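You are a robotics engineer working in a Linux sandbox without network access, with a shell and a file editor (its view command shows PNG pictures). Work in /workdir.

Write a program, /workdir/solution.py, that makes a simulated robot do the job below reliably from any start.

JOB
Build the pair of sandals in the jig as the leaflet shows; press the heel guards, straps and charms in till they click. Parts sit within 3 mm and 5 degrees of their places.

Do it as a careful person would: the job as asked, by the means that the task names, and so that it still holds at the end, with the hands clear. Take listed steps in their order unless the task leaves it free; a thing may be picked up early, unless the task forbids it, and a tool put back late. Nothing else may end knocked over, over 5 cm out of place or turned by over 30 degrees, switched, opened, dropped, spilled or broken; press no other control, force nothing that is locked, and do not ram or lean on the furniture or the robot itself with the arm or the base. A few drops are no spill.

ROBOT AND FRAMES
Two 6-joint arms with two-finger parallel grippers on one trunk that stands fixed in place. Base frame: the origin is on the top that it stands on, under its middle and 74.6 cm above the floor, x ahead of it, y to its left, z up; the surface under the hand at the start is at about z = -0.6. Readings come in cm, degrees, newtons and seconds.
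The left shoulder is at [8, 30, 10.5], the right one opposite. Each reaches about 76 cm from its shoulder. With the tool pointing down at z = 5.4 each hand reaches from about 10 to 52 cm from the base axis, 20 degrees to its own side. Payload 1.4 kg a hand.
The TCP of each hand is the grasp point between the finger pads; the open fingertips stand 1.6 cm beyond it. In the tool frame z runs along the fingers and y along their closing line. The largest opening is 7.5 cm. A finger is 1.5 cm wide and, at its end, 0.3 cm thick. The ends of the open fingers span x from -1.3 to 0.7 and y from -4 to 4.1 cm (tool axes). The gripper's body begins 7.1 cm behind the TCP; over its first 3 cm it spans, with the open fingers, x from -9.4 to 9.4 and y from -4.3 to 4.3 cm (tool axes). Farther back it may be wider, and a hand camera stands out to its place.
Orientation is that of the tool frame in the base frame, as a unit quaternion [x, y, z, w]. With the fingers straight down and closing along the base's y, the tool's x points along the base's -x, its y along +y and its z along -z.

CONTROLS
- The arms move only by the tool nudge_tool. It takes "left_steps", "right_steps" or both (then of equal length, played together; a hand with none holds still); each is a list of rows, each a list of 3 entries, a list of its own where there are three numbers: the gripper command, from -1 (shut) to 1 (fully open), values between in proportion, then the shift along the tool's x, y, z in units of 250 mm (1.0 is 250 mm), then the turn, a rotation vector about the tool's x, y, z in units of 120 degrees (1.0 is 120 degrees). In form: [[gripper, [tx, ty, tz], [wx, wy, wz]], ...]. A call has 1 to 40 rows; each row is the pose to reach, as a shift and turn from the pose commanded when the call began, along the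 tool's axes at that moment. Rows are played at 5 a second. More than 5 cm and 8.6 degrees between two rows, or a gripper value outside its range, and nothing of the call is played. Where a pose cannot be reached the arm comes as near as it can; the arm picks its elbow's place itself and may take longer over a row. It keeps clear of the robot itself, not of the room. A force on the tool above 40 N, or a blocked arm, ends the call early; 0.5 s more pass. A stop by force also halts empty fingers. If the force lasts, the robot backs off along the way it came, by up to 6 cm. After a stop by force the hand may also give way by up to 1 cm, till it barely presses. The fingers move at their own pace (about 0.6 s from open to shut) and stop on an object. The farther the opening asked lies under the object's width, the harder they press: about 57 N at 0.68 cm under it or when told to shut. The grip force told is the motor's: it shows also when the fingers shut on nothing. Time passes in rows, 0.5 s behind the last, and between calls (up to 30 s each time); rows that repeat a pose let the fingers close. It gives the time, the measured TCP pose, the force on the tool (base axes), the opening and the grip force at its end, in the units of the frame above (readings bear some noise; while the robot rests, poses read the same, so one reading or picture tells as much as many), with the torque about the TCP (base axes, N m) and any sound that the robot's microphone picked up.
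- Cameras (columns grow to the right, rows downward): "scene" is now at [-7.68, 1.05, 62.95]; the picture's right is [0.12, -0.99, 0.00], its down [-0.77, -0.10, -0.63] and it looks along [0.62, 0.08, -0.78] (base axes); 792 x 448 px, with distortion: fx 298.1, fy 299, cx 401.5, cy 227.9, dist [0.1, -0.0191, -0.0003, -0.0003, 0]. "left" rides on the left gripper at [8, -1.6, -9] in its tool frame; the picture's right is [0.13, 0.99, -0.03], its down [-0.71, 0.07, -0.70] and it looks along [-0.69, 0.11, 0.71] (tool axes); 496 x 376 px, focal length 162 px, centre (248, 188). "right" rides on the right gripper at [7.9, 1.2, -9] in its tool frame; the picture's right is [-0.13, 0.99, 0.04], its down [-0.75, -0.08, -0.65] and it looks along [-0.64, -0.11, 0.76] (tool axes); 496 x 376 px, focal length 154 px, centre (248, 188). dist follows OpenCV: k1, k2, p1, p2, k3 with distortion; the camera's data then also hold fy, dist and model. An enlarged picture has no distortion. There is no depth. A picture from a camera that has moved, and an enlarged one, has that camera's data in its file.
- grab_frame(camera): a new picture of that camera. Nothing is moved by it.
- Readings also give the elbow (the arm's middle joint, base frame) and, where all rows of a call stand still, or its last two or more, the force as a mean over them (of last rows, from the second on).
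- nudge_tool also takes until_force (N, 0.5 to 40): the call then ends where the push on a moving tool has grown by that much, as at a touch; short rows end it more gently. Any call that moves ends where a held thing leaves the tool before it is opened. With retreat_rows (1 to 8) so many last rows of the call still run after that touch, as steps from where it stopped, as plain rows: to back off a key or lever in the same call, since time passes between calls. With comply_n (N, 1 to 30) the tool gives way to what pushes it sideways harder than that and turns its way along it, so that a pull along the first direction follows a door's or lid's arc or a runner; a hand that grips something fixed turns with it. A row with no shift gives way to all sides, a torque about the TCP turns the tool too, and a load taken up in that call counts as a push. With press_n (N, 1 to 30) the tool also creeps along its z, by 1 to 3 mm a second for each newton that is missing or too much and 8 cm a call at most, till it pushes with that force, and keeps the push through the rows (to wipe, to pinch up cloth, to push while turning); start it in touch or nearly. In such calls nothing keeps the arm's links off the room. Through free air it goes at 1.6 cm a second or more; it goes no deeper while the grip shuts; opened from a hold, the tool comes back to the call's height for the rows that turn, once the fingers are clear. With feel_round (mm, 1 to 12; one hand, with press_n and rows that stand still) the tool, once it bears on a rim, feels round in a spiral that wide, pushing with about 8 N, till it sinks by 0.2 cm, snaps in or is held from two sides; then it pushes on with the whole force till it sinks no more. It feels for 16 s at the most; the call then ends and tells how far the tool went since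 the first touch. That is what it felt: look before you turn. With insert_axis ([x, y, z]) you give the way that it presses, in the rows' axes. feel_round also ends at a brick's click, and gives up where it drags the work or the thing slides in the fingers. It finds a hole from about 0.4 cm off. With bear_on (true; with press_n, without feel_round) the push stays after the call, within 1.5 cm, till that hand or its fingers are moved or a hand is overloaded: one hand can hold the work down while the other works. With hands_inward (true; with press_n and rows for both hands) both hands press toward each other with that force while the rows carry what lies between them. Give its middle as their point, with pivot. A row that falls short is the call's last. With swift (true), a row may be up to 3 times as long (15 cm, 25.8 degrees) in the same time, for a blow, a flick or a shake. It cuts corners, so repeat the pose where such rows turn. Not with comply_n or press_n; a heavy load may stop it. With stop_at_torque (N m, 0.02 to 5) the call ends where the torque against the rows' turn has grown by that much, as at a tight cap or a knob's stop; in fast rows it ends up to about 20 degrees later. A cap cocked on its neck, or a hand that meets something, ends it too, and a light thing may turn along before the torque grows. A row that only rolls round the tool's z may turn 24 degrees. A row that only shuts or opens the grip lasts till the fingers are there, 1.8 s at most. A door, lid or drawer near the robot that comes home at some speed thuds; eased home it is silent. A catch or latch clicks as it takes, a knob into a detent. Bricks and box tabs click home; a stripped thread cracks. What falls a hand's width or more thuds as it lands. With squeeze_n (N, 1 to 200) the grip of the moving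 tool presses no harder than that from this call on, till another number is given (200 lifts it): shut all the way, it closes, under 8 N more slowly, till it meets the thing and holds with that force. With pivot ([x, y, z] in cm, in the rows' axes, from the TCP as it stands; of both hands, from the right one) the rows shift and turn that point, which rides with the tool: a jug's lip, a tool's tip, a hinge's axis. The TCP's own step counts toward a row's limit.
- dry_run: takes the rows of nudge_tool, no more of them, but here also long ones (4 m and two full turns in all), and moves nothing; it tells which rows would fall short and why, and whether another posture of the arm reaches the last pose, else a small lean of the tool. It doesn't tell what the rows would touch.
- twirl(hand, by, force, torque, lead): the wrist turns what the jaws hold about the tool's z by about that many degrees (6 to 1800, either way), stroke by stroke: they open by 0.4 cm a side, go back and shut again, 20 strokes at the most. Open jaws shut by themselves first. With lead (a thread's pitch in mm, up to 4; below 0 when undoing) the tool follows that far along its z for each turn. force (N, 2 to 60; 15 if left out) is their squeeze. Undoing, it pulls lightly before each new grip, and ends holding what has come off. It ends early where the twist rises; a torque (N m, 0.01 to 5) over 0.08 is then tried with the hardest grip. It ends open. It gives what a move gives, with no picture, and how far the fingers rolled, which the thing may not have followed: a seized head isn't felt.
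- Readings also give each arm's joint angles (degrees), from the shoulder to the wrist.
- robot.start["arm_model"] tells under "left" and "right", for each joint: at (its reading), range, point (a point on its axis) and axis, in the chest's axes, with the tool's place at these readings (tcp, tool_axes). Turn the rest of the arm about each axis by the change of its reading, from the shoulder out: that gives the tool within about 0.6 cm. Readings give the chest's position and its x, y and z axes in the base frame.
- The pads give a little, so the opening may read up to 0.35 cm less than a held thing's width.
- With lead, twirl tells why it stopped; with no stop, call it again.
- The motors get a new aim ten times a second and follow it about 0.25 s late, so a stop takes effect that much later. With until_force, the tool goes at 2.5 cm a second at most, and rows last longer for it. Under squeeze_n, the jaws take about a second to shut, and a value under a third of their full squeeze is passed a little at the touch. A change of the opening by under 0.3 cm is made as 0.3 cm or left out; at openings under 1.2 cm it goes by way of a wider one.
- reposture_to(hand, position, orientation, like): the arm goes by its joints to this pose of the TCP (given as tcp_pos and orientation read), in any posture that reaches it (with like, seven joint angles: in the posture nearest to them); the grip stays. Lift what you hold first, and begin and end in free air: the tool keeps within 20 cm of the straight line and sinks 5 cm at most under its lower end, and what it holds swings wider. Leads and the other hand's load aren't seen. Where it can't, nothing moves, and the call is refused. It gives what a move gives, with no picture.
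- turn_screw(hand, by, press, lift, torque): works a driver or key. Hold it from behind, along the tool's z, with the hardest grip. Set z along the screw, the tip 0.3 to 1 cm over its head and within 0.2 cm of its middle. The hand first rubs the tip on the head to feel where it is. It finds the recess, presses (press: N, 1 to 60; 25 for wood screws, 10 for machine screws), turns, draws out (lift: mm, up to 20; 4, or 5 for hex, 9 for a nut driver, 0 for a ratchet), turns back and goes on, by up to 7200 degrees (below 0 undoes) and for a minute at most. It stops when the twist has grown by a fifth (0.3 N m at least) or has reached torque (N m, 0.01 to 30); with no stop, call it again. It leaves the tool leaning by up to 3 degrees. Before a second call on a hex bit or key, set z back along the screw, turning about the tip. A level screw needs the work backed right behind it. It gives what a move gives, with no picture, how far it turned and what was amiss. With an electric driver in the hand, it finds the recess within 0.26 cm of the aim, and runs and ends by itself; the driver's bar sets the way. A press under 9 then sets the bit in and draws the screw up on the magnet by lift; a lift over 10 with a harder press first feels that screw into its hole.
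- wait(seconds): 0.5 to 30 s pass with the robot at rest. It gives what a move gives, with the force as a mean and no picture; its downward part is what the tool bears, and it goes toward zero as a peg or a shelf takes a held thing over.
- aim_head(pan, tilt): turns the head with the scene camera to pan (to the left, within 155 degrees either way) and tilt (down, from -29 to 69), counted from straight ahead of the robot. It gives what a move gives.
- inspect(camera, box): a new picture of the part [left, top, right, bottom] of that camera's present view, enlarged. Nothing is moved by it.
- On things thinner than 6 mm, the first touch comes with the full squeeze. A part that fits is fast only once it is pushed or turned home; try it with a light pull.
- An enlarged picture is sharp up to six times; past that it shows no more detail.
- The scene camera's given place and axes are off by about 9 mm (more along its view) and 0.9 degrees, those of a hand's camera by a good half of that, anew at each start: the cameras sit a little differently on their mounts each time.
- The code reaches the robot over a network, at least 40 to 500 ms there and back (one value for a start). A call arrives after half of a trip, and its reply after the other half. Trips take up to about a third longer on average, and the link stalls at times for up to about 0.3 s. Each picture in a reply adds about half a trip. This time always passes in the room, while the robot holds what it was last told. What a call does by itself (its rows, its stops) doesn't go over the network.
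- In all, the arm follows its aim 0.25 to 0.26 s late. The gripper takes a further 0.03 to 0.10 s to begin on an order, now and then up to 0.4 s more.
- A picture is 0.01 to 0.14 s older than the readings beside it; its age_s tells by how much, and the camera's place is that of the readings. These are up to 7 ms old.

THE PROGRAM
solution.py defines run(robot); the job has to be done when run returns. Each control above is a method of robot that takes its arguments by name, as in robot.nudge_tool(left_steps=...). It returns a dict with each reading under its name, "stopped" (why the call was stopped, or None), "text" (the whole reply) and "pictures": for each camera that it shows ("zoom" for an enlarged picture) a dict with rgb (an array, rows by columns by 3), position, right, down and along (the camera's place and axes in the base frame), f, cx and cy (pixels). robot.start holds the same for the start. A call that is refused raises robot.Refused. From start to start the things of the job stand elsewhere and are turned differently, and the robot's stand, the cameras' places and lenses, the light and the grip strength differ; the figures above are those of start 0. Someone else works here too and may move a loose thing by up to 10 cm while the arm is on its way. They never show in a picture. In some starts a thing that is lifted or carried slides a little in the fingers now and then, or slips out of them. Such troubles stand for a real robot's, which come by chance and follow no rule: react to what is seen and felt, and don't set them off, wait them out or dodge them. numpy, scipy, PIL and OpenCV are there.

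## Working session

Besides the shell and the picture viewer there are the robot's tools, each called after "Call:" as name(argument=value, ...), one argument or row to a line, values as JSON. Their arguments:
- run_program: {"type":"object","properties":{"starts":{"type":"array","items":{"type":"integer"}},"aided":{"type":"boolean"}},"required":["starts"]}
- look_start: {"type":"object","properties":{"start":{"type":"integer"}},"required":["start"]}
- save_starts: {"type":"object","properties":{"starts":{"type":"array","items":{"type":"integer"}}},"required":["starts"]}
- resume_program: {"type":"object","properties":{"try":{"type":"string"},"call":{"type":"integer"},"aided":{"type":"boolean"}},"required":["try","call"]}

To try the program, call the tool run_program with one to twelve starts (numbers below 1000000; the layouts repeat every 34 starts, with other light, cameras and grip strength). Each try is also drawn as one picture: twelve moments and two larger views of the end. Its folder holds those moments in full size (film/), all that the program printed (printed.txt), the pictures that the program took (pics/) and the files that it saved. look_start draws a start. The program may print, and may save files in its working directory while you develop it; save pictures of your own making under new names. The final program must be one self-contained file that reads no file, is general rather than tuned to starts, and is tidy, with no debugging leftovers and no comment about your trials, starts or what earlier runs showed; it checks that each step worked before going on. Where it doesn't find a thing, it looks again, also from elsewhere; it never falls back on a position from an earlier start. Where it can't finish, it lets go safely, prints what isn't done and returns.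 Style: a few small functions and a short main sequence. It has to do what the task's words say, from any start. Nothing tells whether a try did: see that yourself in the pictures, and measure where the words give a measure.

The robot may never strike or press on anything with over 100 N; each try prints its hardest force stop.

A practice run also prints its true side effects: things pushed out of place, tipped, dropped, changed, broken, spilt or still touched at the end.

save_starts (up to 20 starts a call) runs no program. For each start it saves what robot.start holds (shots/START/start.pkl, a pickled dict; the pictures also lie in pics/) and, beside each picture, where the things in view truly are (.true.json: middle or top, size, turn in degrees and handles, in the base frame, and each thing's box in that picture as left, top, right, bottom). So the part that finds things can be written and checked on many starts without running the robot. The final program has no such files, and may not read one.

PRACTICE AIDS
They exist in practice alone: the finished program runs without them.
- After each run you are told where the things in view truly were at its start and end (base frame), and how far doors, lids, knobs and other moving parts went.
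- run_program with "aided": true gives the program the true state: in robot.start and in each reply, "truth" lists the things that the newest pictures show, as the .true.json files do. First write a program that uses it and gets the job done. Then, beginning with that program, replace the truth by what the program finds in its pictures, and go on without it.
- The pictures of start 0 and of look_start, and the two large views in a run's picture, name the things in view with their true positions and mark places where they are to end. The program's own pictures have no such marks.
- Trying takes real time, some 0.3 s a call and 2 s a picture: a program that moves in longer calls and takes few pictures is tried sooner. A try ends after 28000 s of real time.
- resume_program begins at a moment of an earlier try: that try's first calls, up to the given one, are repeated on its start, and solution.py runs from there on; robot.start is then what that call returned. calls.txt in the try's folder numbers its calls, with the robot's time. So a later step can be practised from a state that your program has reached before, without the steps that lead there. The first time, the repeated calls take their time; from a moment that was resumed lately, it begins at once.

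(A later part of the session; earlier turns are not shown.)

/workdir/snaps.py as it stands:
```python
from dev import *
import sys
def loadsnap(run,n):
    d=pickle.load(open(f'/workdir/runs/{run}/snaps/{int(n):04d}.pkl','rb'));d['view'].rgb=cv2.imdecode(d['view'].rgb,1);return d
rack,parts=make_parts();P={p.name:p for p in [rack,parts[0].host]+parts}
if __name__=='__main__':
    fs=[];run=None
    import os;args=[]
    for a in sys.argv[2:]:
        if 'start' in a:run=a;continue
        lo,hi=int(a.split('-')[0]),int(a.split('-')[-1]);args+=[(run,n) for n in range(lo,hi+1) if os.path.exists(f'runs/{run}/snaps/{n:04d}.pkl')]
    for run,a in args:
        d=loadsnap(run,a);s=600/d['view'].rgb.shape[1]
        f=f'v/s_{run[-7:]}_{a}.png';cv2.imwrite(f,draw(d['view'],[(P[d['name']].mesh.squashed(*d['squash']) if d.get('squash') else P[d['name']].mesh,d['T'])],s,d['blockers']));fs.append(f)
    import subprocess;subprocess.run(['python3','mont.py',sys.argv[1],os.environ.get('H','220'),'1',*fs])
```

```bash
cd /workdir; cat src/6_*.py src/7_*.py
```

```text
# ------------------------------------------------------------------ keeping clear

def box(low, high, step):
    """Points on a box's faces."""
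    sides = [np.linspace(a, b, int((b - a) / step) + 2) for a, b in zip(low, high)]
    grid = np.stack(np.meshgrid(*sides), -1).reshape(-1, 3)
    return grid[((grid == low) | (grid == high)).any(1)]


BODY = np.vstack([box((-9.4, -4.6, -11), (1.5, 4.6, -7.1), 1.6), box((1.5, -3.3, -11), (9.6, 3.3, -7.3), 1.6),
                  box((-8.5, -4, -20), (0, 4, -11), 3)])
BODY_CORNERS = np.vstack([box((-9.4, -4.6, -11), (9.6, 4.6, -7.1), 6), box((-8.5, -4, -20), (0, 4, -19), 9)])
# The right hand as the balls that the robot keeps clear of itself: place, radius, and shift in y for each cm of opening
FINGER_BALLS = np.array([(-.8, 3.1, -7.8, 2.6, 0), (-.5, 0, 0, 2.6, .5), (-.3, 1.4, -5.9, 2.9, .5),
                         (-7.7, 1.1, -6.1, 3.4, .5)])
HAND_BALLS = np.vstack([(8.4, 1.9, -10.8, 2.9, 0), (-5.8, 0, -9.3, 5.8, 0),
                        FINGER_BALLS, FINGER_BALLS * (1, -1, 1, 1, -1)])
FOOT_BALLS = np.array([(0, y, z, 3) for y in np.linspace(-7.1, 7.1, 7) for z in (-9, -6)])
UPPER_ARM_BALLS = np.array([(0, 0, z, 3.2 if z else 3.6) for z in range(0, 27, 3)])
TRUNK_BALLS = np.vstack([(-1.2, 0, 2.6, 5.2), np.linspace((0, 0, 6, 1.4), (-7, 0, 60, 1.4), 19)])
BASE_PLATE = rounded(8.6, 21.7, .2)


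def bones(arm, q):
    """Points along the arm's links, from the shoulder to the hand."""
    frames = arm.base @ chain(q)
    local = {1: [(0, 0, 0), (0, 0, 9), (0, 0, 18)], 2: [(0, 0, 0), (-6, 0, 3), (-6, 0, 10), (-6, 0, 17)],
             3: [(0, 0, 0), (-4.5, 0, 6)], 5: [(0, 0, 0)]}
    return np.concatenate([move(frames[..., j, :, :], points) for j, points in local.items()], -2)


class Room:
    """The height of all that stands on the table, widened for fingers, hands and links."""
    chart = Chart((-72, -60), (72, 48), .2)

    def __init__(self, heights):
        self.fine = cv2.dilate(heights, cv2.getStructuringElement(cv2.MORPH_CROSS, (3, 3)))
        self.wide, *self.berths = (cv2.dilate(heights, cv2.getStructuringElement(cv2.MORPH_ELLIPSE, (n, n)))
                                   for n in (9, 13, 17, 23))
        self.vast = cv2.dilate(heights, np.ones((51, 51), 'uint8'))

    def headroom(self, heights, points):
        return (points[..., 2] - self.chart.lookup(heights, points)).min(-1)

    def crowding(self, points):
        """How closely the points pass the side of a tall thing, from 0 to 3."""
        return sum((self.chart.lookup(berth, points) > np.maximum(points[..., 2], 8)).any(-1) for berth in self.berths)

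    def cover(self, eye, point):
        """How much is hidden from the eye: 0 for nothing, 1 for what is beside the point, 2 for the point itself."""
        ray = point + unit(eye - point)[..., None, :] * np.arange(1.5, 12, .4)[:, None]
        return sum(self.headroom(heights, ray) <= 0 for heights in (self.fine, self.wide))


def stamp(heights, mesh, T):
    """Raises the height map by a shape."""
    triangles = move(T, mesh.tri)
    triangles = triangles[np.cross(triangles[:, 1] - triangles[:, 0], triangles[:, 2] - triangles[:, 0])[:, 2] > 1e-5]
    low = np.maximum(Room.chart.cells(triangles.min((0, 1))).astype(int) - 1, 0)
    area = heights[low[1]:low[1] + int(5 * mesh.size) + 4, low[0]:low[0] + int(5 * mesh.size) + 4]
    layer, tops = np.zeros_like(area), triangles[..., 2].max(1)
    for k in np.argsort(tops) if area.size else []:
        Room.chart.paint(layer, triangles[k, :, :2] - low * Room.chart.step, tops[k])
    for floor in mesh.floors:
        Room.chart.paint(layer, move(T, floor)[:, :2] - low * Room.chart.step, move(T, floor)[:, 2].max())
    np.maximum(area, layer, out=area)


def bare_table(stand):
    """Height map of the walls, the jig with its bolts and the arms' base plates."""
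    x, y, _ = np.moveaxis(Room.chart.points(), -1, 0)
    heights = np.where((x < TABLE[0, 0] - 4) | (y > TABLE[1, 1]), 99, 0).astype('f')
    for outline, height in [(PLATE, JIG_TOP), *((pocket, POCKET_FLOOR) for pocket in POCKETS)]:
        Room.chart.paint(heights, outline, height)
    for side, bolt in zip((-1, 1), BOLTS):
        Room.chart.paint(heights, circle(.6, 12, bolt[:2]), .65)
        Room.chart.paint(heights, move(stand, ring(BASE_PLATE + (6, 30 * side), 0)), 1.3)
    Room.chart.paint(heights, move(stand, ring(circle(6), 0)), 3)
    return heights


def distance(a, b):
    """The least distance between two sets of points."""
    return norm(a[..., None, :] - b[..., None, :, :], axis=-1).min((-1, -2))


def self_gap(arm, q, opening):
    """How far the hand keeps from the trunk and from both arms' feet and upper arms, as the robot reckons it."""
    read, other = q - arm.terms[2], arm.other
    centres = HAND_BALLS[:, :3] + np.multiply.outer(opening, HAND_BALLS[:, 4:] * (0, 1, 0))
    hand = move(arm.place(read), centres * (1, -1 if arm.side == 'left' else 1, 1))
    pieces = [(arm.base, FOOT_BALLS, 0), (arm.base @ chain(read)[..., 1, :, :], UPPER_ARM_BALLS, 0),
              (arm.stand, TRUNK_BALLS, .3), (other.base, FOOT_BALLS, .8),
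              (other.base @ chain(other.home)[1], UPPER_ARM_BALLS, .8)]
    gaps = [norm(hand[..., None, :] - move(T, balls[:, :3])[..., None, :, :], axis=-1) - balls[:, 3] - doubt
            for T, balls, doubt in pieces]
    return (np.concatenate(gaps, -1).min(-1) - HAND_BALLS[:, 3]).min(-1)


def arm_is_clear(arm, q, room, margin=.7):
    """Whether the links clear the room and the trunk, and the arm clears the other arm."""
    other, T, links = arm.other, arm.place(q), bones(arm, q)
    hand, other_hand = (move(place, [(-3.8, 0, -6.1), (4, 0, -10)]) for place in (T, other.place(other.home)))
    other_arm = np.vstack([bones(other, other.home), other_hand])
    wrist = move(inv(arm.base), links[..., -1:, :])[..., 0, :2]
    spare = [arm.leeway(q) - 1, norm(wrist, axis=-1) - 5.5, room.headroom(room.vast, links[..., 1:, :]) - 4,
             distance(links, other_arm) - 11.5, distance(links, move(arm.stand, TRUNK_BALLS[:, :3])) - 8.5,
             distance(move(T, BODY_CORNERS), other_arm[2:]) - 6.5, distance(hand, other_hand) - 16.5]
    return np.min(spare + [abs(q - barred).max(-1) - 6 for barred in arm.barred], 0) > margin


def joint_path(postures, stride):
    """Postures from the first through all others, so spaced that the tool moves at most `stride` cm between them."""
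    path = [postures[:1]]
    for a, b in zip(postures, postures[1:]):
        T = forward(np.linspace(a, b, 21))
        fastest = max(norm(gap(T[:-1], T[1:]).reshape(-1, 2, 3) / [[1], [1.8]], axis=2).max(), abs(b - a).max() / 50)
        path.append(np.linspace(a, b, int(np.ceil(20 * fastest / stride)) + 1)[1:])
    return np.vstack(path)


def detours(start, goal):
    """Postures by which a route might lead, the shortest ways first."""
    def vias(q):
        tucked = [np.array([q[0], *middle, 0, q[5]]) for middle in ((-10, 110, 75), (-15, 85, 80))]
        higher = [via for via in (inverse(lift(height) @ forward(q)) for height in (3.5, 2, 1)) if leeway(via) > 1.5]
        raised = [q - (0, back, 0, 0, 0, 0) for back in (0, 5, 10, 16, 24)] + higher[:1]
        return [[via] for via in raised + tucked] + [[q - (0, 6, 0, 0, 0, 0), via] for via in tucked]
    ways = [np.array([start, *a, *b[::-1], goal]) for a in vias(start) for b in vias(goal)]
    yield from sorted(ways, key=lambda way: norm(np.diff(way, axis=0) * (1, 1, .8, .5, .4, .3), axis=1).sum())
    for _ in range(150):
        yield np.array([start, *(np.array([start, goal]) + RANDOM.normal((0, -10, 0, -5, 0, 0), 14, (2, 6))), goal])


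def plan_route(arm, goal, room, load=np.zeros((0, 3))):
    """A joint path on which the hand and its load gain height quickly and pass well over everything."""
    opening = max(arm.width, arm.opening)
    points = np.vstack([BODY, finger_points(opening)[::3], load])
    least_gap = min(1, *self_gap(arm, np.array([arm.q, goal]), opening)) - .25
    ways = list(detours(arm.q, goal)) if arm.leeway(goal) > 0 else []
    for (height, slope), way in itertools.product(((2.5, 1.2), (2.5, .4), (1.4, .4)), ways):
        path = joint_path(way, 1.2)
        T = arm.place(path)
        climb = slope * np.r_[0, norm(np.diff(T[:, :2, 3], axis=0), axis=1).cumsum()]
        free = room.headroom(room.wide, move(T, points))
        needed = np.minimum(height, np.minimum(free[0] + climb, free[-1] + climb[-1] - climb))
        clear = arm_is_clear(arm, path, room, 0) & (self_gap(arm, path, opening) > least_gap)
        crowding = room.crowding(move(T, points)) * (height > 2)
        gets_clear = clear[:8].any() and clear[clear.argmax():].all()
        if gets_clear and (free > needed - .3).all() and crowding.max() <= crowding[[0, -1]].max():
            return way
    raise Trouble('no clear way for the %s arm' % arm.side)


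def travel(arm, goal, room, load=np.zeros((0, 3))):
    """Follows a clear route to the posture; slowly where it passes tall things, as a fast arm cuts corners."""
    way = plan_route(arm, goal, room, load)
    passed = move(arm.place(joint_path(way, 3)),
                  np.vstack([BODY_CORNERS, finger_points(max(arm.width, arm.opening))[::9]]))
    tight = (Room.chart.lookup(room.vast, passed) > np.maximum(passed[..., 2], 8)).any()
    path = joint_path(np.vstack([arm.command, arm.commands(way[1:])]), 1.5 if tight else 3.2 if len(load) else 4.3)
    arm.play(np.vstack([path[1:], path[-1:]]))
    log('  travelled', tight, norm(gap(arm.place(goal), arm.tool)[:3])) if tight or norm(gap(arm.place(goal), arm.tool)[:3]) > 1.5 else 0  # DEV
    if norm(gap(arm.place(goal), arm.tool)[:3]) > 2.5:
        arm.barred.append(goal)
        arm.synchronise()
        raise Trouble('the %s arm is held up' % arm.side)


def park(arm, room, swing=50, bow=-30):
    """Raises the arm out of the other one's way, swung outward and bowed forward by about these angles."""
    wanted = swing if arm.side == 'left' else -swing, bow
    for turned, shoulder in sorted(itertools.product(range(-60, 61, 10), range(-30, 21, 10)),
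                                   key=lambda way: abs(np.subtract(way, wanted)) @ (3, 1)):
        q = np.array([turned, shoulder, 55 - .8 * shoulder, 75, 0, 0])
        hand = move(arm.place(q), np.vstack([BODY, (0, 0, TIP)]))
        if arm_is_clear(arm, q, room) and room.headroom(room.wide, hand) > 2:
            arm.home = q
            return travel(arm, q, room) if abs(arm.q - q).max() > 5 else None
    raise Trouble('no room to park the %s arm' % arm.side)


def natural(arm, point, lean, twist):
    """Tool orientations at a point: leaning outward from the arm's base, and twisted about the tool's axis."""
    radial = point - arm.base[:3, 3]
    return turn('z', np.degrees(np.arctan2(radial[1], radial[0]))) @ turn('y', 180. - lean) @ turn('z', twist)


def viewpoints(arm, point, size, room):
    """Postures from which the hand's camera sees the point well, with their costs."""
    spots = np.array([(1.5, 0, 7), (3, 0, 10), (-3, 0, 9), (-6, 0, 14)]) * (1, 1, 1 + size / 50)
    choices = itertools.product((0, -45, 45), range(-30, 46, 15), range(-90, 91, 30), range(4))
    aside, lean, twist, spot = np.transpose(list(choices))
    R = turn('z', aside) @ natural(arm, point, lean, twist)
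    T = pose(point - (R[:, :3, :3] @ spots[spot, :, None])[..., 0], R)
    q = arm.joints(T)
    good = arm.leeway(q) > 3
    T, q, cost = T[good], q[good], (abs(aside) / 15 + np.maximum(lean, -3 * lean) / 20 + abs(twist) / 90 + spot)[good]
    hand = move(T, np.vstack([BODY, finger_points(WIDEST)]))
    good = arm_is_clear(arm, q, room) & (room.headroom(room.wide, hand) > 1.5) & (self_gap(arm, q, WIDEST) > 1)
    eye = (T @ arm.mount)[:, :3, 3]
    past_shoulder = distance(np.linspace(eye, point, 12, axis=1), bones(arm, q)[:, :1])
    cost = cost + 3 * room.crowding(hand) + 2.5 * room.cover(eye, point) + 2 * (8 - past_shoulder).clip(0)
    return q[good], cost[good]


# ------------------------------------------------------------------ getting to know the work place

def pocket_white(view, jig=np.eye(4)):
    """The colour of the pockets' light grey floors."""
    spots = ring([(x * side, y) for side in (-1, 1) for x in (4, 5, 6) for y in range(-5, 6)], POCKET_FLOOR)
    pixels = view.project(move(jig, spots))
    x, y = pixels[view.shows(pixels)].round().astype(int).T
    colours = view.rgb[y, x].astype(float)
    return np.median(colours[colours.min(1) >= np.median(colours.min(1))], 0)


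def sight_jig(view):
    """Where the jig seems to be, for a camera whose pose may be a few centimetres and degrees off."""
    chart = Chart((-18, -18), (18, 18), .25)
    fits = match_outlines(view, chart, .7, [PLATE, *POCKETS], np.arange(-12, 13, 2))
    guess = peaks(chart, .7 - JIG_TOP, *fits, 1, 1)[0][1]
    best = guess, 0
    for shake in range(12):
        start = nudged(guess, RANDOM.normal(0, (.4, .4, .8, 3, 3, 1)) * (shake > 0))
        best = max(best, fit(JIG, guess, [view], (5, 5, 5, 9, 9, 9), scales=(6, 4, 3, 2, 1, 1), start=start),
                   key=lambda f: f[1])
        if best[1] > .65:
            break
    return best


def calibrate(arm, room):
    """Shows the jig to the hand's camera from all round, and fits the arm's errors to that."""
    middle, visited, whites = np.array([0, 0, JIG_TOP]), [], []
    spots = [middle + (x, y, 0) for x, y in ((0, 0), (-4, -4), (4, -4), (4, 4), (-4, 4))]
    for _ in range(18):
        q, cost = (np.concatenate(column) for column in zip(*(viewpoints(arm, spot, 30, room) for spot in spots)))
        novelty = np.min([norm((q - v) * (2, 1, 1, 1, 1, .5), axis=1) for v in visited], 0) if visited else 0
        visited.append(q[np.argmax(novelty - 8 * cost)])
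        try:
            travel(arm, visited[-1], room)
        except Trouble:
            continue
        view = arm.view(middle, 26)
        T, score = fit(JIG, np.eye(4), [view], (1, 1, 1, 3, 3, 3), scales=(4, 3, 2, 1, 1))
        if score < .65:
            T, score = sight_jig(view)
        log('jig', arm.side, score, gap(np.eye(4), T))  # DEV
        if score > .55:
            arm.sightings.append((arm.read, arm.command - arm.read, inv(view.T) @ T))
            arm.calibrate()
            whites.append(pocket_white(view, T))
            arm.white = np.median(whites, 0)
        if len(arm.sightings) >= 10:
            log('calibrated', arm.side, arm.calibrate().std(0), arm.white)  # DEV
            return
    raise Trouble('the %s camera does not make out the jig' % arm.side)


def scene_tiles(robot, whole):
    """Enlarged pictures that together cover the table within the arms' reach."""
    pixels = whole.project(Chart((-12, -76), (76, 76), 2).points().reshape(-1, 3))
    pixels = pixels[whole.shows(pixels)]
    width, height = whole.size // 4
    for top in np.arange(pixels[:, 1].min(), pixels[:, 1].max(), height - 8).clip(0, whole.size[1] - height):
        row = pixels[abs(pixels[:, 1] - top - height / 2) < height / 2, 0]
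        for left in np.linspace(row.min(), row.max() - width, int(np.ceil((np.ptp(row) - 10) / (width - 10)))).clip(0):
            reply = robot.inspect(camera='scene', box=[int(left), int(top), int(left + width), int(top + height)])
            yield reply['pictures']['zoom']


def scene_view(robot):
    picture = robot.grab_frame(camera='scene')['pictures']['scene']
    return View(picture, camera_pose(picture))


def find_stand(robot):
    """The robot's pose in the jig's frame, roughly."""
    for pan in (0, 20, -20):
        robot.aim_head(pan=pan, tilt=60)
        T, score = find_jig(scene_view(robot))
        if score > .45:
            robot.aim_head(pan=float(.5 * np.degrees(np.arctan2(T[1, 3], T[0, 3]))), tilt=60)
            return inv(T)
    raise Trouble('the jig is not in sight')


def overview(robot, stand, earlier=None):
    """A sharp picture of the whole table. Its camera is placed by the jig, or as in an earlier one."""
    picture = stitch(list(scene_tiles(robot, scene_view(robot))))
    if earlier:
        return View(picture, *earlier)
    view = View(picture, stand @ camera_pose(picture))
    T, _ = fit(JIG, np.eye(4), [view.cropped((0, 0, 0), 34)], (1.5, 1.5, 1.5, 1, 1, 3), scales=(5, 3, 2, 1, 1))
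    view.T = inv(T) @ view.T
    view.white = pocket_white(view)
    log('overview', _, gap(np.eye(4), T), view.white)  # DEV
    return view


def robot_silhouette(view, arms):
    """Mask of what the robot itself covers in the view."""
    ball, stand = box((-3.2,) * 3, (3.2,) * 3, 10), arms[0].stand
    pieces = [move(stand, np.vstack([ring(circle(5.5), 0), ring(circle(2.5, 8, (-8, 0)), 35)]))]
    for arm in arms:
        joints = np.vstack([move(arm.base, (0, 0, -7)), bones(arm, arm.q)[[0, 3, 4, 7, 8, 9]]])
        pieces += [np.vstack([a + ball, b + ball]) for a, b in zip(joints, joints[1:])]
        pieces += [move(arm.tool, np.vstack([BODY_CORNERS, finger_points(WIDEST)])),
                   move(arm.base, ring(BASE_PLATE, -10))]
    return np.any([silhouette(view, piece) for piece in pieces], 0)


def feel_height(arm, room):
    """Touches the jig with the shut fingers, to learn how far they stand from the camera."""
    spots = ring([(0, y) for y in range(-8, 9, 2)], JIG_TOP)
    spots = spots[Room.chart.lookup(room.wide, spots) <= JIG_TOP + .01]
    grasps = make_grasps([((0, 0, 0), 0, 0, 0), ((0, 0, 0), 90, 0, 0)], np.arange(-15., 16, 5), [(.07, 0, 0)], (0,))
    costs = workable(arm, lift(.6) @ pose(spots), grasps, np.zeros((len(spots), len(grasps.pose))), room, 1)
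    if np.isfinite(costs).any():
        i, k = np.unravel_index(costs.argmin(), costs.shape)
        T, arm.opening = pose(spots[i]) @ grasps.pose[k], 0
        travel(arm, arm.joints(lift(1.5) @ T), room)
        arm.touch_down(T, JIG_TOP)
        log('touch', arm.side, move(arm.tool, finger_points(0))[:, 2].min() - JIG_TOP, arm.terms[1, :3])  # DEV
        arm.touches.append((arm.read, arm.command - arm.read))
        arm.calibrate()
        arm.rise(2)


def hover(part, T, heights):
    """How far a part at T would float over what lies under it; below 0 if it would be sunk in that."""
    points = move(T, part.mesh.points)
    drops = points[:, 2].min() - Room.chart.lookup(heights, points)
    return drops[abs(drops).argmin()]


class Bench:
    """The two arms, and what is known of the things on the table."""

    def __init__(self, robot):
        self.robot, self.stand, self.active, self.scene_camera = robot, find_stand(robot), None, None
        self.rack, self.parts = make_parts()
        self.jig, self.ground = self.parts[0].host, bare_table(self.stand)
        self.arms = left, right = Arm(robot, 'left', self.stand), Arm(robot, 'right', self.stand)
        left.other, right.other = right, left
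        self.clutter = (4.7 + 1.2 * (Room.chart.points()[..., 1] - 15).clip(0, 18)).astype('f')
        self.unseen = np.ones(PLAN.shape, bool)

    def things(self):
        return [thing for thing in (self.jig, self.rack, *self.parts) if thing.T is not None]

    def loose(self):
        return [part for part in self.parts
                if part.T is not None and not part.placed and all(part is not arm.load for arm in self.arms)]

    def neighbours(self, part, reach):
        distances = {other: part.distance_to([*other.outline, other.middle])
                     for other in self.loose() if other is not part}
        return [other for other in sorted(distances, key=distances.get) if distances[other] < reach]

    def at_rest(self, part, T):
        """The pose, freed of small errors in tilt and height."""
        rests = np.concatenate(part.symmetry[:, :3, :3] @ np.transpose(part.rests), 1).T @ T[:3, :3].T
        middle, level = pose(move(T, part.mesh.middle)), rests[:, 2].min() < -.995
        if level:
            T = middle @ righted(rests[rests[:, 2].argmin()]) @ inv(middle) @ T
        drop = hover(part, T, self.heights(part))
        return lift(-drop * (drop < .62 * level)) @ T

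    def confirm(self, part, T):
        """Takes a part's pose from a close look, and clears its place of what was thought to be an unknown thing."""
        part.T, part.confirmed, part.seen_closely, part.searches, part.hints = T, True, True, [], []
        if not in_its_host(part):
            part.T = self.at_rest(part, T)
        for patch in self.unknown_things():
            self.clutter[patch & Room.chart.lookup(patch, [part.middle[:2], *part.outline]).any()] = 0
        around = norm(Room.chart.points() - part.middle, axis=-1) < part.mesh.size / 2 + 3
        for _ in range(8):
            if Room.chart.lookup(self.clutter, part.outline + .6 * unit(part.outline - part.middle[:2])).any():
                self.clutter[around] = cv2.erode(self.clutter, None)[around]

    def lying_on(self, part):
        return [other for other in self.neighbours(part, 0)
                if other.middle[2] > part.middle[2] + .3 and other.mesh.size < part.mesh.size]

    def in_the_way(self, part):
        """Loose parts on this one or on the jig, or behind the jig where the sandals would bar the way to them."""
        others = sorted((other for other in self.loose() if other is not part), key=lambda other: other.middle[1])
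        behind = [other for other in others
                  if abs(other.middle[0]) < 22 and other.middle[1] > (9 if other.kind == 'charm' else 19)]
        return self.lying_on(part) + [other for other in others if self.jig.distance_to([other.middle]) < -.3] + behind

    def heights(self, without=None):
        heights = self.ground.copy()
        for thing in self.things()[1:]:
            if thing is not without and all(thing is not arm.load for arm in self.arms):
                stamp(heights, thing.mesh, thing.T)
        return heights

    def room(self, without=None):
        return Room(np.maximum(self.heights(without), self.clutter))

    def blockers(self, arm, thing):
        """Triangles of all that may hide the thing from the hand's camera."""
        on_jig = self.jig.distance_to([thing.middle]) < 0
        near = [other for other in self.things()[on_jig:]
                if other is not thing and min(thing.distance_to(other.outline), other.distance_to(thing.outline)) < 3]
        return np.vstack([move(arm.tool, finger_triangles(arm.width)),
                          *(move(lift(.06) @ other.T, other.mesh.tri) for other in near)])

    def viewpoints(self, point, size, tried=()):
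        """Ways to look at a point, unlike those tried, the best first: cost, line of sight, posture and arm."""
        room, options = self.room(), []
        for arm in self.arms:
            q, cost = viewpoints(arm, point, size, room)
            sight = unit((arm.place(q) @ arm.mount)[:, :3, 3] - point)
            cost += norm(point - arm.base[:3, 3]) / 12 + (arm is not self.active)
            cost += sum(5 * (sight @ way) ** 12 for way in tried)
            options += zip(cost, sight, q, itertools.repeat(arm))
        return sorted(options, key=lambda option: option[0])

    def go(self, arm, q, opening=None):
        """Takes an arm, with what it holds, to a posture, once the other arm is out of its way."""
        room = self.room()
        park(arm.other, room)
        self.active, arm.handled = arm, arm.load
        if arm.load:
            samples = arm.load.mesh.points[::len(arm.load.mesh.points) // 80]
            return travel(arm, q, room, move(inv(arm.grasp), samples))
        low = opening > arm.opening and room.headroom(room.wide, move(arm.tool, finger_points(opening))) < 1
        if low or self_gap(arm, np.array([arm.q, q]), WIDEST).min() < 2:  # open fingers take up more room
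            if opening < arm.opening:
                arm.grip(opening)
            travel(arm, q, room)
            return arm.grip(opening)
        arm.opening = opening
        travel(arm, q, room)

    def raise_arms(self, *posture):
        """Parks both arms, first the one that has been at work. An arm that is stopped tries again."""
        for arm in sorted(self.arms, key=lambda arm: arm is not self.active) * 2:
            with contextlib.suppress(Trouble):
                park(arm, self.room(), *posture)

    def survey(self, bow):
        """Looks over the table for all that has no known place. What the arms hide depends on how far they bow."""
        self.raise_arms(0, bow)
        view = overview(self.robot, self.stand, self.scene_camera)
        self.scene_camera = view.T, view.white
        wanted = [thing for thing in (self.rack, *self.parts) if thing.T is None]
        clutter, unseen = find_parts(view, wanted, self.things(), self.ground, robot_silhouette(view, self.arms))
        clutter = np.where(self.unseen, clutter,
                           (clutter | unseen) & (Room.chart.lookup(self.clutter, PLAN.points()) > 0))
        self.unseen &= unseen
        self.clutter = clutter_heights(clutter, self.unseen)
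        snap_plan(self, view)  # DEV
        self.raise_arms()

    def look_over(self, point):
        """Looks round a point on the table with a hand's camera, for all that has no known place."""
        for _, _, q, arm in self.viewpoints(point, 30)[:1]:
            self.go(arm, q, WIDEST)
            view = arm.view(point, 26)
            fingers = [move(arm.tool, np.vstack(finger_rings(WIDEST, side))) for side in (-1, 1)]
            hand = np.any([silhouette(view, finger) for finger in fingers], 0)
            region = (norm(PLAN.points() - point, axis=-1) < 20) & (Room.chart.lookup(self.clutter, PLAN.points()) < 4)
            wanted = [part for part in self.parts if part.T is None]
            find_parts(view, wanted, self.things(), self.ground, hand, .48, region)
            log(' look_over', point, [p.name for p in self.parts if p.T is None]); snap(view, self.jig, self.jig.T)  # DEV

    def unknown_things(self):
        """Masks of the low things on the table that have not been recognised."""
        labels, count = ndimage.label(self.clutter > 0)
        return [labels == k for k in range(1, count + 1) if self.clutter[labels == k].max() < 4]

    def searches(self, part):
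        """Ways to look for a part: where it was last, among unknown things, in hidden places, and everywhere."""
        first = [np.zeros(3), *move(self.stand, [(16, 40, 0), (16, -40, 0)])]
        rest = [*ring(circle(9, 4), 0),
                *move(self.stand, [(x, y, 0) for x in (18, 36, 54, 0) for y in range(-54, 55, 18)])]
        unknown = [Room.chart.points()[patch].mean(0)
                   for patch in self.unknown_things() if (self.ground[patch] > 0).mean() < .3]
        ways = [(self.look_over, part.last_places[-1:]), (part.follow_hint, [.24] * 3),
                (self.look_over, sorted(unknown, key=norm)[:5] + first),
                (self.survey, (-30, 20)), (part.follow_hint, [.24] * 4), (self.look_over, rest),
                (part.follow_hint, [.24] * 4)]
        return [(search, where) for search, wheres in ways for where in wheres]

    def find(self, part):
        """Goes on with the search for a part till there is something that may be it."""
        part.searches = part.searches or self.searches(part)
        while part.searches:
            search, where = part.searches.pop(0)
            with contextlib.suppress(Trouble):
                search(where)
            if part.T is not None:
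                return
        part.wrong_places = []
        raise Trouble('the %s is not in sight' % part.name)

    def prepare(self):
        self.survey(-30)
        for arm in self.arms:
            self.raise_arms()
            calibrate(arm, self.room())
            with contextlib.suppress(Trouble):
                feel_height(arm, self.room())
            self.active, arm.stand = arm, arm.base @ inv(arm.mounting)
        self.stand = (self.arms[0].stand + self.arms[1].stand) / 2
        self.ground = bare_table(self.stand)
        self.survey(20)
```

```bash
cd /workdir; for f in runs/063*/log.txt; do grep "  yaw" $f | awk -v r=$(basename $(dirname $f) | cut -c10-) '{printf "%s", ($4=="entered" ? "\n" r " " $6 " " : ""); printf "| %s s%.2f t%.1f sup%.1f seen%.1f %s ", substr($4,1,1), $7, $9, $11, $13, substr($14,1,1)}'; done | grep -v '^$' | sort -k2,2 -s | cut -c1-190
```

```text
512 cloud | e s0.00 t0.0 sup0.0 seen0.0 - | p s0.00 t0.0 sup0.0 seen0.0 - | s s0.00 t0.0 sup0.0 seen0.0 - | s s0.00 t0.0 sup0.0 seen0.0 0 
515 cloud | e s0.00 t0.0 sup0.0 seen0.0 0 | p s0.00 t0.0 sup0.0 seen0.0 1 | s s0.00 t0.0 sup0.0 seen0.0 0 | s s0.00 t0.0 sup0.0 seen0.0 0 
516 cloud | e s0.00 t0.0 sup0.0 seen0.0 - | p s0.00 t0.0 sup0.0 seen0.0 - | s s0.00 t0.0 sup0.0 seen0.0 - | s s0.00 t0.0 sup0.0 seen0.0 - 
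519 cloud | e s0.00 t0.0 sup0.0 seen0.0 0 | p s0.00 t0.0 sup0.0 seen0.0 0 | s s0.00 t0.0 sup0.0 seen0.0 0 | s s0.00 t0.0 sup0.0 seen0.0 - 
521 cloud | e s0.00 t0.0 sup0.0 seen0.0 0 | p s0.00 t0.0 sup0.0 seen0.0 0 | s s0.00 t0.0 sup0.0 seen0.0 0 | s s0.00 t0.0 sup0.0 seen0.0 0 
528 cloud | e s0.00 t0.0 sup0.0 seen0.0 - | p s0.00 t0.0 sup0.0 seen0.0 - | s s0.00 t0.0 sup0.0 seen0.0 - | s s0.00 t0.0 sup0.0 seen0.0 0 
530 cloud | e s0.00 t0.0 sup0.0 seen0.0 0 | p s0.00 t0.0 sup0.0 seen0.0 - | s s0.00 t0.0 sup0.0 seen0.0 - | s s0.00 t0.0 sup0.0 seen0.0 0 
531 cloud | e s0.00 t0.0 sup0.0 seen0.0 0 | p s0.00 t0.0 sup0.0 seen0.0 0 | s s0.00 t0.0 sup0.0 seen0.0 0 | s s0.00 t0.0 sup0.0 seen0.0 1 
535 cloud | e s0.00 t0.0 sup0.0 seen0.0 - | p s0.00 t0.0 sup0.0 seen0.0 - | s s0.00 t0.0 sup0.0 seen0.0 - | s s0.00 t0.0 sup0.0 seen0.0 - 
540 cloud | e s0.00 t0.0 sup0.0 seen0.0 0 | p s0.00 t0.0 sup0.0 seen0.0 0 | s s0.00 t0.0 sup0.0 seen0.0 0 | s s0.00 t0.0 sup0.0 seen0.0 0 
542 cloud | e s0.00 t0.0 sup0.0 seen0.0 0 | p s0.00 t0.0 sup0.0 seen0.0 0 | s s0.00 t0.0 sup0.0 seen0.0 0 | s s0.00 t0.0 sup0.0 seen0.0 - 
512 diamond | e s0.00 t0.0 sup0.0 seen0.0 - | p s0.00 t0.0 sup0.0 seen0.0 - | s s0.00 t0.0 sup0.0 seen0.0 - 
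515 diamond | e s0.00 t0.0 sup0.0 seen0.0 1 | p s0.00 t0.0 sup0.0 seen0.0 1 | s s0.00 t0.0 sup0.0 seen0.0 0 
516 diamond | e s0.00 t0.0 sup0.0 seen0.0 - | p s0.00 t0.0 sup0.0 seen0.0 - | s s0.00 t0.0 sup0.0 seen0.0 - 
519 diamond | e s0.00 t0.0 sup0.0 seen0.0 0 | p s0.00 t0.0 sup0.0 seen0.0 0 | s s0.00 t0.0 sup0.0 seen0.0 0 
521 diamond | e s0.00 t0.0 sup0.0 seen0.0 0 | p s0.00 t0.0 sup0.0 seen0.0 0 | s s0.00 t0.0 sup0.0 seen0.0 2 
528 diamond | e s0.00 t0.0 sup0.0 seen0.0 - | p s0.00 t0.0 sup0.0 seen0.0 - | s s0.00 t0.0 sup0.0 seen0.0 1 
530 diamond | e s0.00 t0.0 sup0.0 seen0.0 - | p s0.00 t0.0 sup0.0 seen0.0 - | s s0.00 t0.0 sup0.0 seen0.0 0 
531 diamond | e s0.00 t0.0 sup0.0 seen0.0 - | p s0.00 t0.0 sup0.0 seen0.0 - | s s0.00 t0.0 sup0.0 seen0.0 - 
535 diamond | e s0.00 t0.0 sup0.0 seen0.0 0 | p s0.00 t0.0 sup0.0 seen0.0 0 | s s0.00 t0.0 sup0.0 seen0.0 1 
540 diamond | e s0.00 t0.0 sup0.0 seen0.0 - | p s0.00 t0.0 sup0.0 seen0.0 - | s s0.00 t0.0 sup0.0 seen0.0 1 
542 diamond | e s0.00 t0.0 sup0.0 seen0.0 1 | p s0.00 t0.0 sup0.0 seen0.0 0 | s s0.00 t0.0 sup0.0 seen0.0 1 
512 flower | e s0.00 t0.0 sup0.0 seen0.0 2 | p s0.00 t0.0 sup0.0 seen0.0 1 | s s0.00 t0.0 sup0.0 seen0.0 - 
515 flower | e s0.00 t0.0 sup0.0 seen0.0 1 | p s0.00 t0.0 sup0.0 seen0.0 1 | s s0.00 t0.0 sup0.0 seen0.0 - 
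516 flower | e s0.00 t0.0 sup0.0 seen0.0 - | p s0.00 t0.0 sup0.0 seen0.0 - | s s0.00 t0.0 sup0.0 seen0.0 - 
519 flower | e s0.00 t0.0 sup0.0 seen0.0 - | p s0.00 t0.0 sup0.0 seen0.0 - | s s0.00 t0.0 sup0.0 seen0.0 - 
521 flower | e s0.00 t0.0 sup0.0 seen0.0 2 | p s0.00 t0.0 sup0.0 seen0.0 1 | s s0.00 t0.0 sup0.0 seen0.0 1 
528 flower | e s0.00 t0.0 sup0.0 seen0.0 - | p s0.00 t0.0 sup0.0 seen0.0 - | s s0.00 t0.0 sup0.0 seen0.0 - 
530 flower | e s0.00 t0.0 sup0.0 seen0.0 - | p s0.00 t0.0 sup0.0 seen0.0 - | s s0.00 t0.0 sup0.0 seen0.0 - 
531 flower | e s0.00 t0.0 sup0.0 seen0.0 - | p s0.00 t0.0 sup0.0 seen0.0 - | s s0.00 t0.0 sup0.0 seen0.0 - 
535 flower | e s0.00 t0.0 sup0.0 seen0.0 1 | p s0.00 t0.0 sup0.0 seen0.0 1 | s s0.00 t0.0 sup0.0 seen0.0 3 
540 flower | e s0.00 t0.0 sup0.0 seen0.0 0 | p s0.00 t0.0 sup0.0 seen0.0 0 | s s0.00 t0.0 sup0.0 seen0.0 0 
542 flower | e s0.00 t0.0 sup0.0 seen0.0 0 | p s0.00 t0.0 sup0.0 seen0.0 1 | s s0.00 t0.0 sup0.0 seen0.0 0 
512 heart | e s0.00 t0.0 sup0.0 seen0.0 1 | p s0.00 t0.0 sup0.0 seen0.0 1 | s s0.00 t0.0 sup0.0 seen0.0 2 
515 heart | e s0.00 t0.0 sup0.0 seen0.0 0 | p s0.00 t0.0 sup0.0 seen0.0 0 | s s0.00 t0.0 sup0.0 seen0.0 2 
516 heart | e s0.00 t0.0 sup0.0 seen0.0 0 | p s0.00 t0.0 sup0.0 seen0.0 0 | s s0.00 t0.0 sup0.0 seen0.0 1 
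519 heart | e s0.00 t0.0 sup0.0 seen0.0 - | p s0.00 t0.0 sup0.0 seen0.0 - | s s0.00 t0.0 sup0.0 seen0.0 1 
521 heart | e s0.00 t0.0 sup0.0 seen0.0 - | p s0.00 t0.0 sup0.0 seen0.0 0 | s s0.00 t0.0 sup0.0 seen0.0 - 
528 heart | e s0.00 t0.0 sup0.0 seen0.0 - | p s0.00 t0.0 sup0.0 seen0.0 - | s s0.00 t0.0 sup0.0 seen0.0 0 
530 heart | e s0.00 t0.0 sup0.0 seen0.0 0 | p s0.00 t0.0 sup0.0 seen0.0 1 | s s0.00 t0.0 sup0.0 seen0.0 1 
531 heart | e s0.00 t0.0 sup0.0 seen0.0 0 | p s0.00 t0.0 sup0.0 seen0.0 - | s s0.00 t0.0 sup0.0 seen0.0 0 
535 heart | e s0.00 t0.0 sup0.0 seen0.0 3 | p s0.00 t0.0 sup0.0 seen0.0 2 | s s0.00 t0.0 sup0.0 seen0.0 2 
540 heart | e s0.00 t0.0 sup0.0 seen0.0 1 | p s0.00 t0.0 sup0.0 seen0.0 1 | s s0.00 t0.0 sup0.0 seen0.0 2 
542 heart | e s0.00 t0.0 sup0.0 seen0.0 - | p s0.00 t0.0 sup0.0 seen0.0 - | s s0.00 t0.0 sup0.0 seen0.0 - 
512 star | e s0.00 t0.0 sup0.0 seen0.0 0 | p s0.00 t0.0 sup0.0 seen0.0 0 | s s0.00 t0.0 sup0.0 seen0.0 1 
515 star | e s0.00 t0.0 sup0.0 seen0.0 0 | p s0.00 t0.0 sup0.0 seen0.0 0 | s s0.00 t0.0 sup0.0 seen0.0 1 
516 star | e s0.00 t0.0 sup0.0 seen0.0 - | p s0.00 t0.0 sup0.0 seen0.0 0 | s s0.00 t0.0 sup0.0 seen0.0 - 
519 star | e s0.00 t0.0 sup0.0 seen0.0 0 | p s0.00 t0.0 sup0.0 seen0.0 0 | s s0.00 t0.0 sup0.0 seen0.0 - 
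521 star | e s0.00 t0.0 sup0.0 seen0.0 0 | p s0.00 t0.0 sup0.0 seen0.0 1 | s s0.00 t0.0 sup0.0 seen0.0 1 
528 star | e s0.00 t0.0 sup0.0 seen0.0 0 | p s0.00 t0.0 sup0.0 seen0.0 0 | s s0.00 t0.0 sup0.0 seen0.0 0 
530 star | e s0.00 t0.0 sup0.0 seen0.0 0 | p s0.00 t0.0 sup0.0 seen0.0 1 | s s0.00 t0.0 sup0.0 seen0.0 0 
531 star | e s0.00 t0.0 sup0.0 seen0.0 0 | p s0.00 t0.0 sup0.0 seen0.0 1 | s s0.00 t0.0 sup0.0 seen0.0 1 
535 star | e s0.00 t0.0 sup0.0 seen0.0 - | p s0.00 t0.0 sup0.0 seen0.0 0 | s s0.00 t0.0 sup0.0 seen0.0 1 
540 star | e s0.00 t0.0 sup0.0 seen0.0 0 | p s0.00 t0.0 sup0.0 seen0.0 0 | s s0.00 t0.0 sup0.0 seen0.0 - 
542 star | e s0.00 t0.0 sup0.0 seen0.0 0 | p s0.00 t0.0 sup0.0 seen0.0 0 | s s0.00 t0.0 sup0.0 seen0.0 1 
```

```bash
cd /workdir; cat t111.py; OPENBLAS_NUM_THREADS=1 python3 t111.py 2>&1 | tail -20; ls runs/063_start521; tail -30 runs/063_start521/printed.txt | cut -c1-200
```

```text
"""in-hand yaw with flanks masked vs. yaw seen after seating"""
import sys,glob,re,os,collections
from snaps import *
res=collections.defaultdict(list)
def vec(l):return np.array([float(x) for x in l[l.rindex('[')+1:l.rindex(']')].split()])
for r in sorted(glob.glob('runs/059*')+glob.glob('runs/06[02]*')):
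    run=r[5:];hand=None;state=0
    for l in open(r+'/log.txt'):
        w=l.split()
        if len(w)<4:continue
        if w[2]=='direct' and 'charm' in l:state=1;hand=None;name=' '.join(w[3:6]);side=w[6];stirs=0
        elif w[2] in('aside','==','misfit'):state=0
        elif state and w[2]=='refit' and name in l:
            if state==1:hand=int(w[0]);stirs=0
            elif hand and float(w[6])>.6:
                fin=vec(l)[5];d=loadsnap(run,hand);mesh=P[name].mesh;out=[fin,stirs,side=='left']
                y=move(inv(d['tool'])@d['T'],mesh.points)[:,1]
                per=d['view'].focal[0]/norm(d['T'][:3,3]-d['view'].T[:3,3])
                scales=np.geomspace(max(3,per*.05),max(1,per*.035),4)[[0,1,2,3,3]]
                for m in(0,.15,.25):
                    M=copy.copy(mesh);M.weight=mesh.weight*(y>=y.min()+m)*(y<=y.max()-m)
                    T,s=fit(M,d['T'],[d['view']],(.15,.06,.15,2,4,4),d['blockers'],scales,d['tool'][:3,:3])
                    out+=[gap(d['T'],T)[5],s]
                res[name].append(out);state=0
        elif state and w[2]=='depth':stirs+=1
        elif state and 'heard: snap' in l:state=2
np.set_printoptions(precision=2,suppress=True,linewidth=200)
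pickle.dump(dict(res),open('/tmp/yaw.pkl','wb'))
for k,v in res.items():
    v=np.array(v,float);print(k,len(v),'final mean %.2f std %.2f max %.1f'%(v[:,0].mean(),v[:,0].std(),abs(v[:,0]).max()),'| residual mean,std',[(round((v[:,0]-v[:,c]).mean(),2).item(),round((v[:,0]-v[:,c]).std(),2).item()) for c in(3,5,7)],'share',v[:,[4,6,8]].mean(0))
print(np.array(res['red heart charm'])[:,[0,1,2,3,5,7]].T)
white cloud charm 30 final mean -1.30 std 2.32 max 10.9 | residual mean,std [(-1.27, 2.51), (-0.96, 2.14), (-1.03, 2.16)] share [0.64 0.81 0.82]
blue ball charm 29 final mean 0.19 std 0.87 max 2.1 | residual mean,std [(0.17, 0.98), (0.1, 0.94), (0.13, 0.91)] share [0.78 0.92 0.93]
yellow star charm 24 final mean 0.07 std 1.13 max 2.8 | residual mean,std [(0.11, 1.2), (0.06, 1.13), (0.09, 1.19)] share [0.69 0.77 0.75]
green diamond charm 29 final mean 1.49 std 1.64 max 5.4 | residual mean,std [(1.54, 1.86), (1.17, 1.48), (1.18, 1.5)] share [0.68 0.94 0.95]
red heart charm 26 final mean 1.11 std 1.79 max 3.7 | residual mean,std [(1.13, 1.83), (1.2, 1.8), (1.36, 2.02)] share [0.69 0.8  0.79]
purple flower charm 26 final mean 0.66 std 1.44 max 4.5 | residual mean,std [(0.65, 1.59), (0.44, 1.52), (0.45, 1.49)] share [0.71 0.82 0.82]
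[[ 1.43  1.05  0.17  0.6   3.11  2.2   3.25  1.62  0.97  3.71  0.23  2.46  3.09  2.89 -2.07  0.46  3.06 -1.17  1.37 -2.42  0.36 -3.37  1.43  2.03  2.1   0.4 ]
 [ 1.    1.    2.    2.    1.    1.    1.    1.    2.    1.    1.    1.    1.    1.    1.    1.    1.    2.    2.    1.    1.    1.    2.    2.    2.    2.  ]
 [ 0.    1.    1.    1.    1.    1.    1.    0.    1.    1.    1.    1.    1.    0.    1.    1.    0.    0.    1.    1.    0.    1.    0.    1.    0.    1.  ]
 [-0.44  0.04  0.24  0.24 -0.13 -0.08 -0.08  0.36 -0.24 -0.3   0.03  0.41 -0.23 -0.28 -0.1  -0.04  0.19  0.18  0.03  0.01 -0.34  0.06  0.11  0.08 -0.01 -0.16]
 [-0.09  0.08  0.23 -0.08  0.53 -0.86  0.21 -0.36 -1.01  0.41 -0.77  0.9   0.43  0.25  0.79 -0.81  0.95 -0.28 -1.03  0.67 -0.63 -0.23 -0.48 -0.53  1.09 -1.69]
 [-0.13  0.08  0.36 -0.05  0.2  -1.15  0.12 -0.6  -1.19 -0.72 -1.16  0.51  0.26  0.01  0.92 -1.14  0.71 -0.2  -1.36  0.95 -0.78  0.2  -0.53 -0.94  0.82 -1.69]]
calls.txt
ck0123.pkl
ck0143.pkl
ck0161.pkl
ck0166.pkl
ck0185.pkl
ck0208.pkl
ck0229.pkl
ck0261.pkl
ck0281.pkl
ck0311.pkl
ck0335.pkl
ck0372.pkl
ck0396.pkl
ck0435.pkl
ck0489.pkl
ck0492.pkl
ck0521.pkl
ck0540.pkl
ck0583.pkl
ck0586.pkl
ck0606.pkl
ck0628.pkl
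ck0672.pkl
ck0675.pkl
ck0693.pkl
ck0721.pkl
ck0726.pkl
ck0771.pkl
ck0774.pkl
ck0794.pkl
ck0815.pkl
ck0853.pkl
ck0856.pkl
ck0895.pkl
ck0937.pkl
ck0959.pkl
ck0981.pkl
ck0999.pkl
ck1019.pkl
ck1047.pkl
ck1079.pkl
ck1111.pkl
ck1142.pkl
ck1177.pkl
ck1198.pkl
ck1233.pkl
ck1271.pkl
film
film.png
log.txt
pics
plan0026.pkl
plan0026.png
plan0103.pkl
plan0103.png
printed.txt
snaps
solution.py
```

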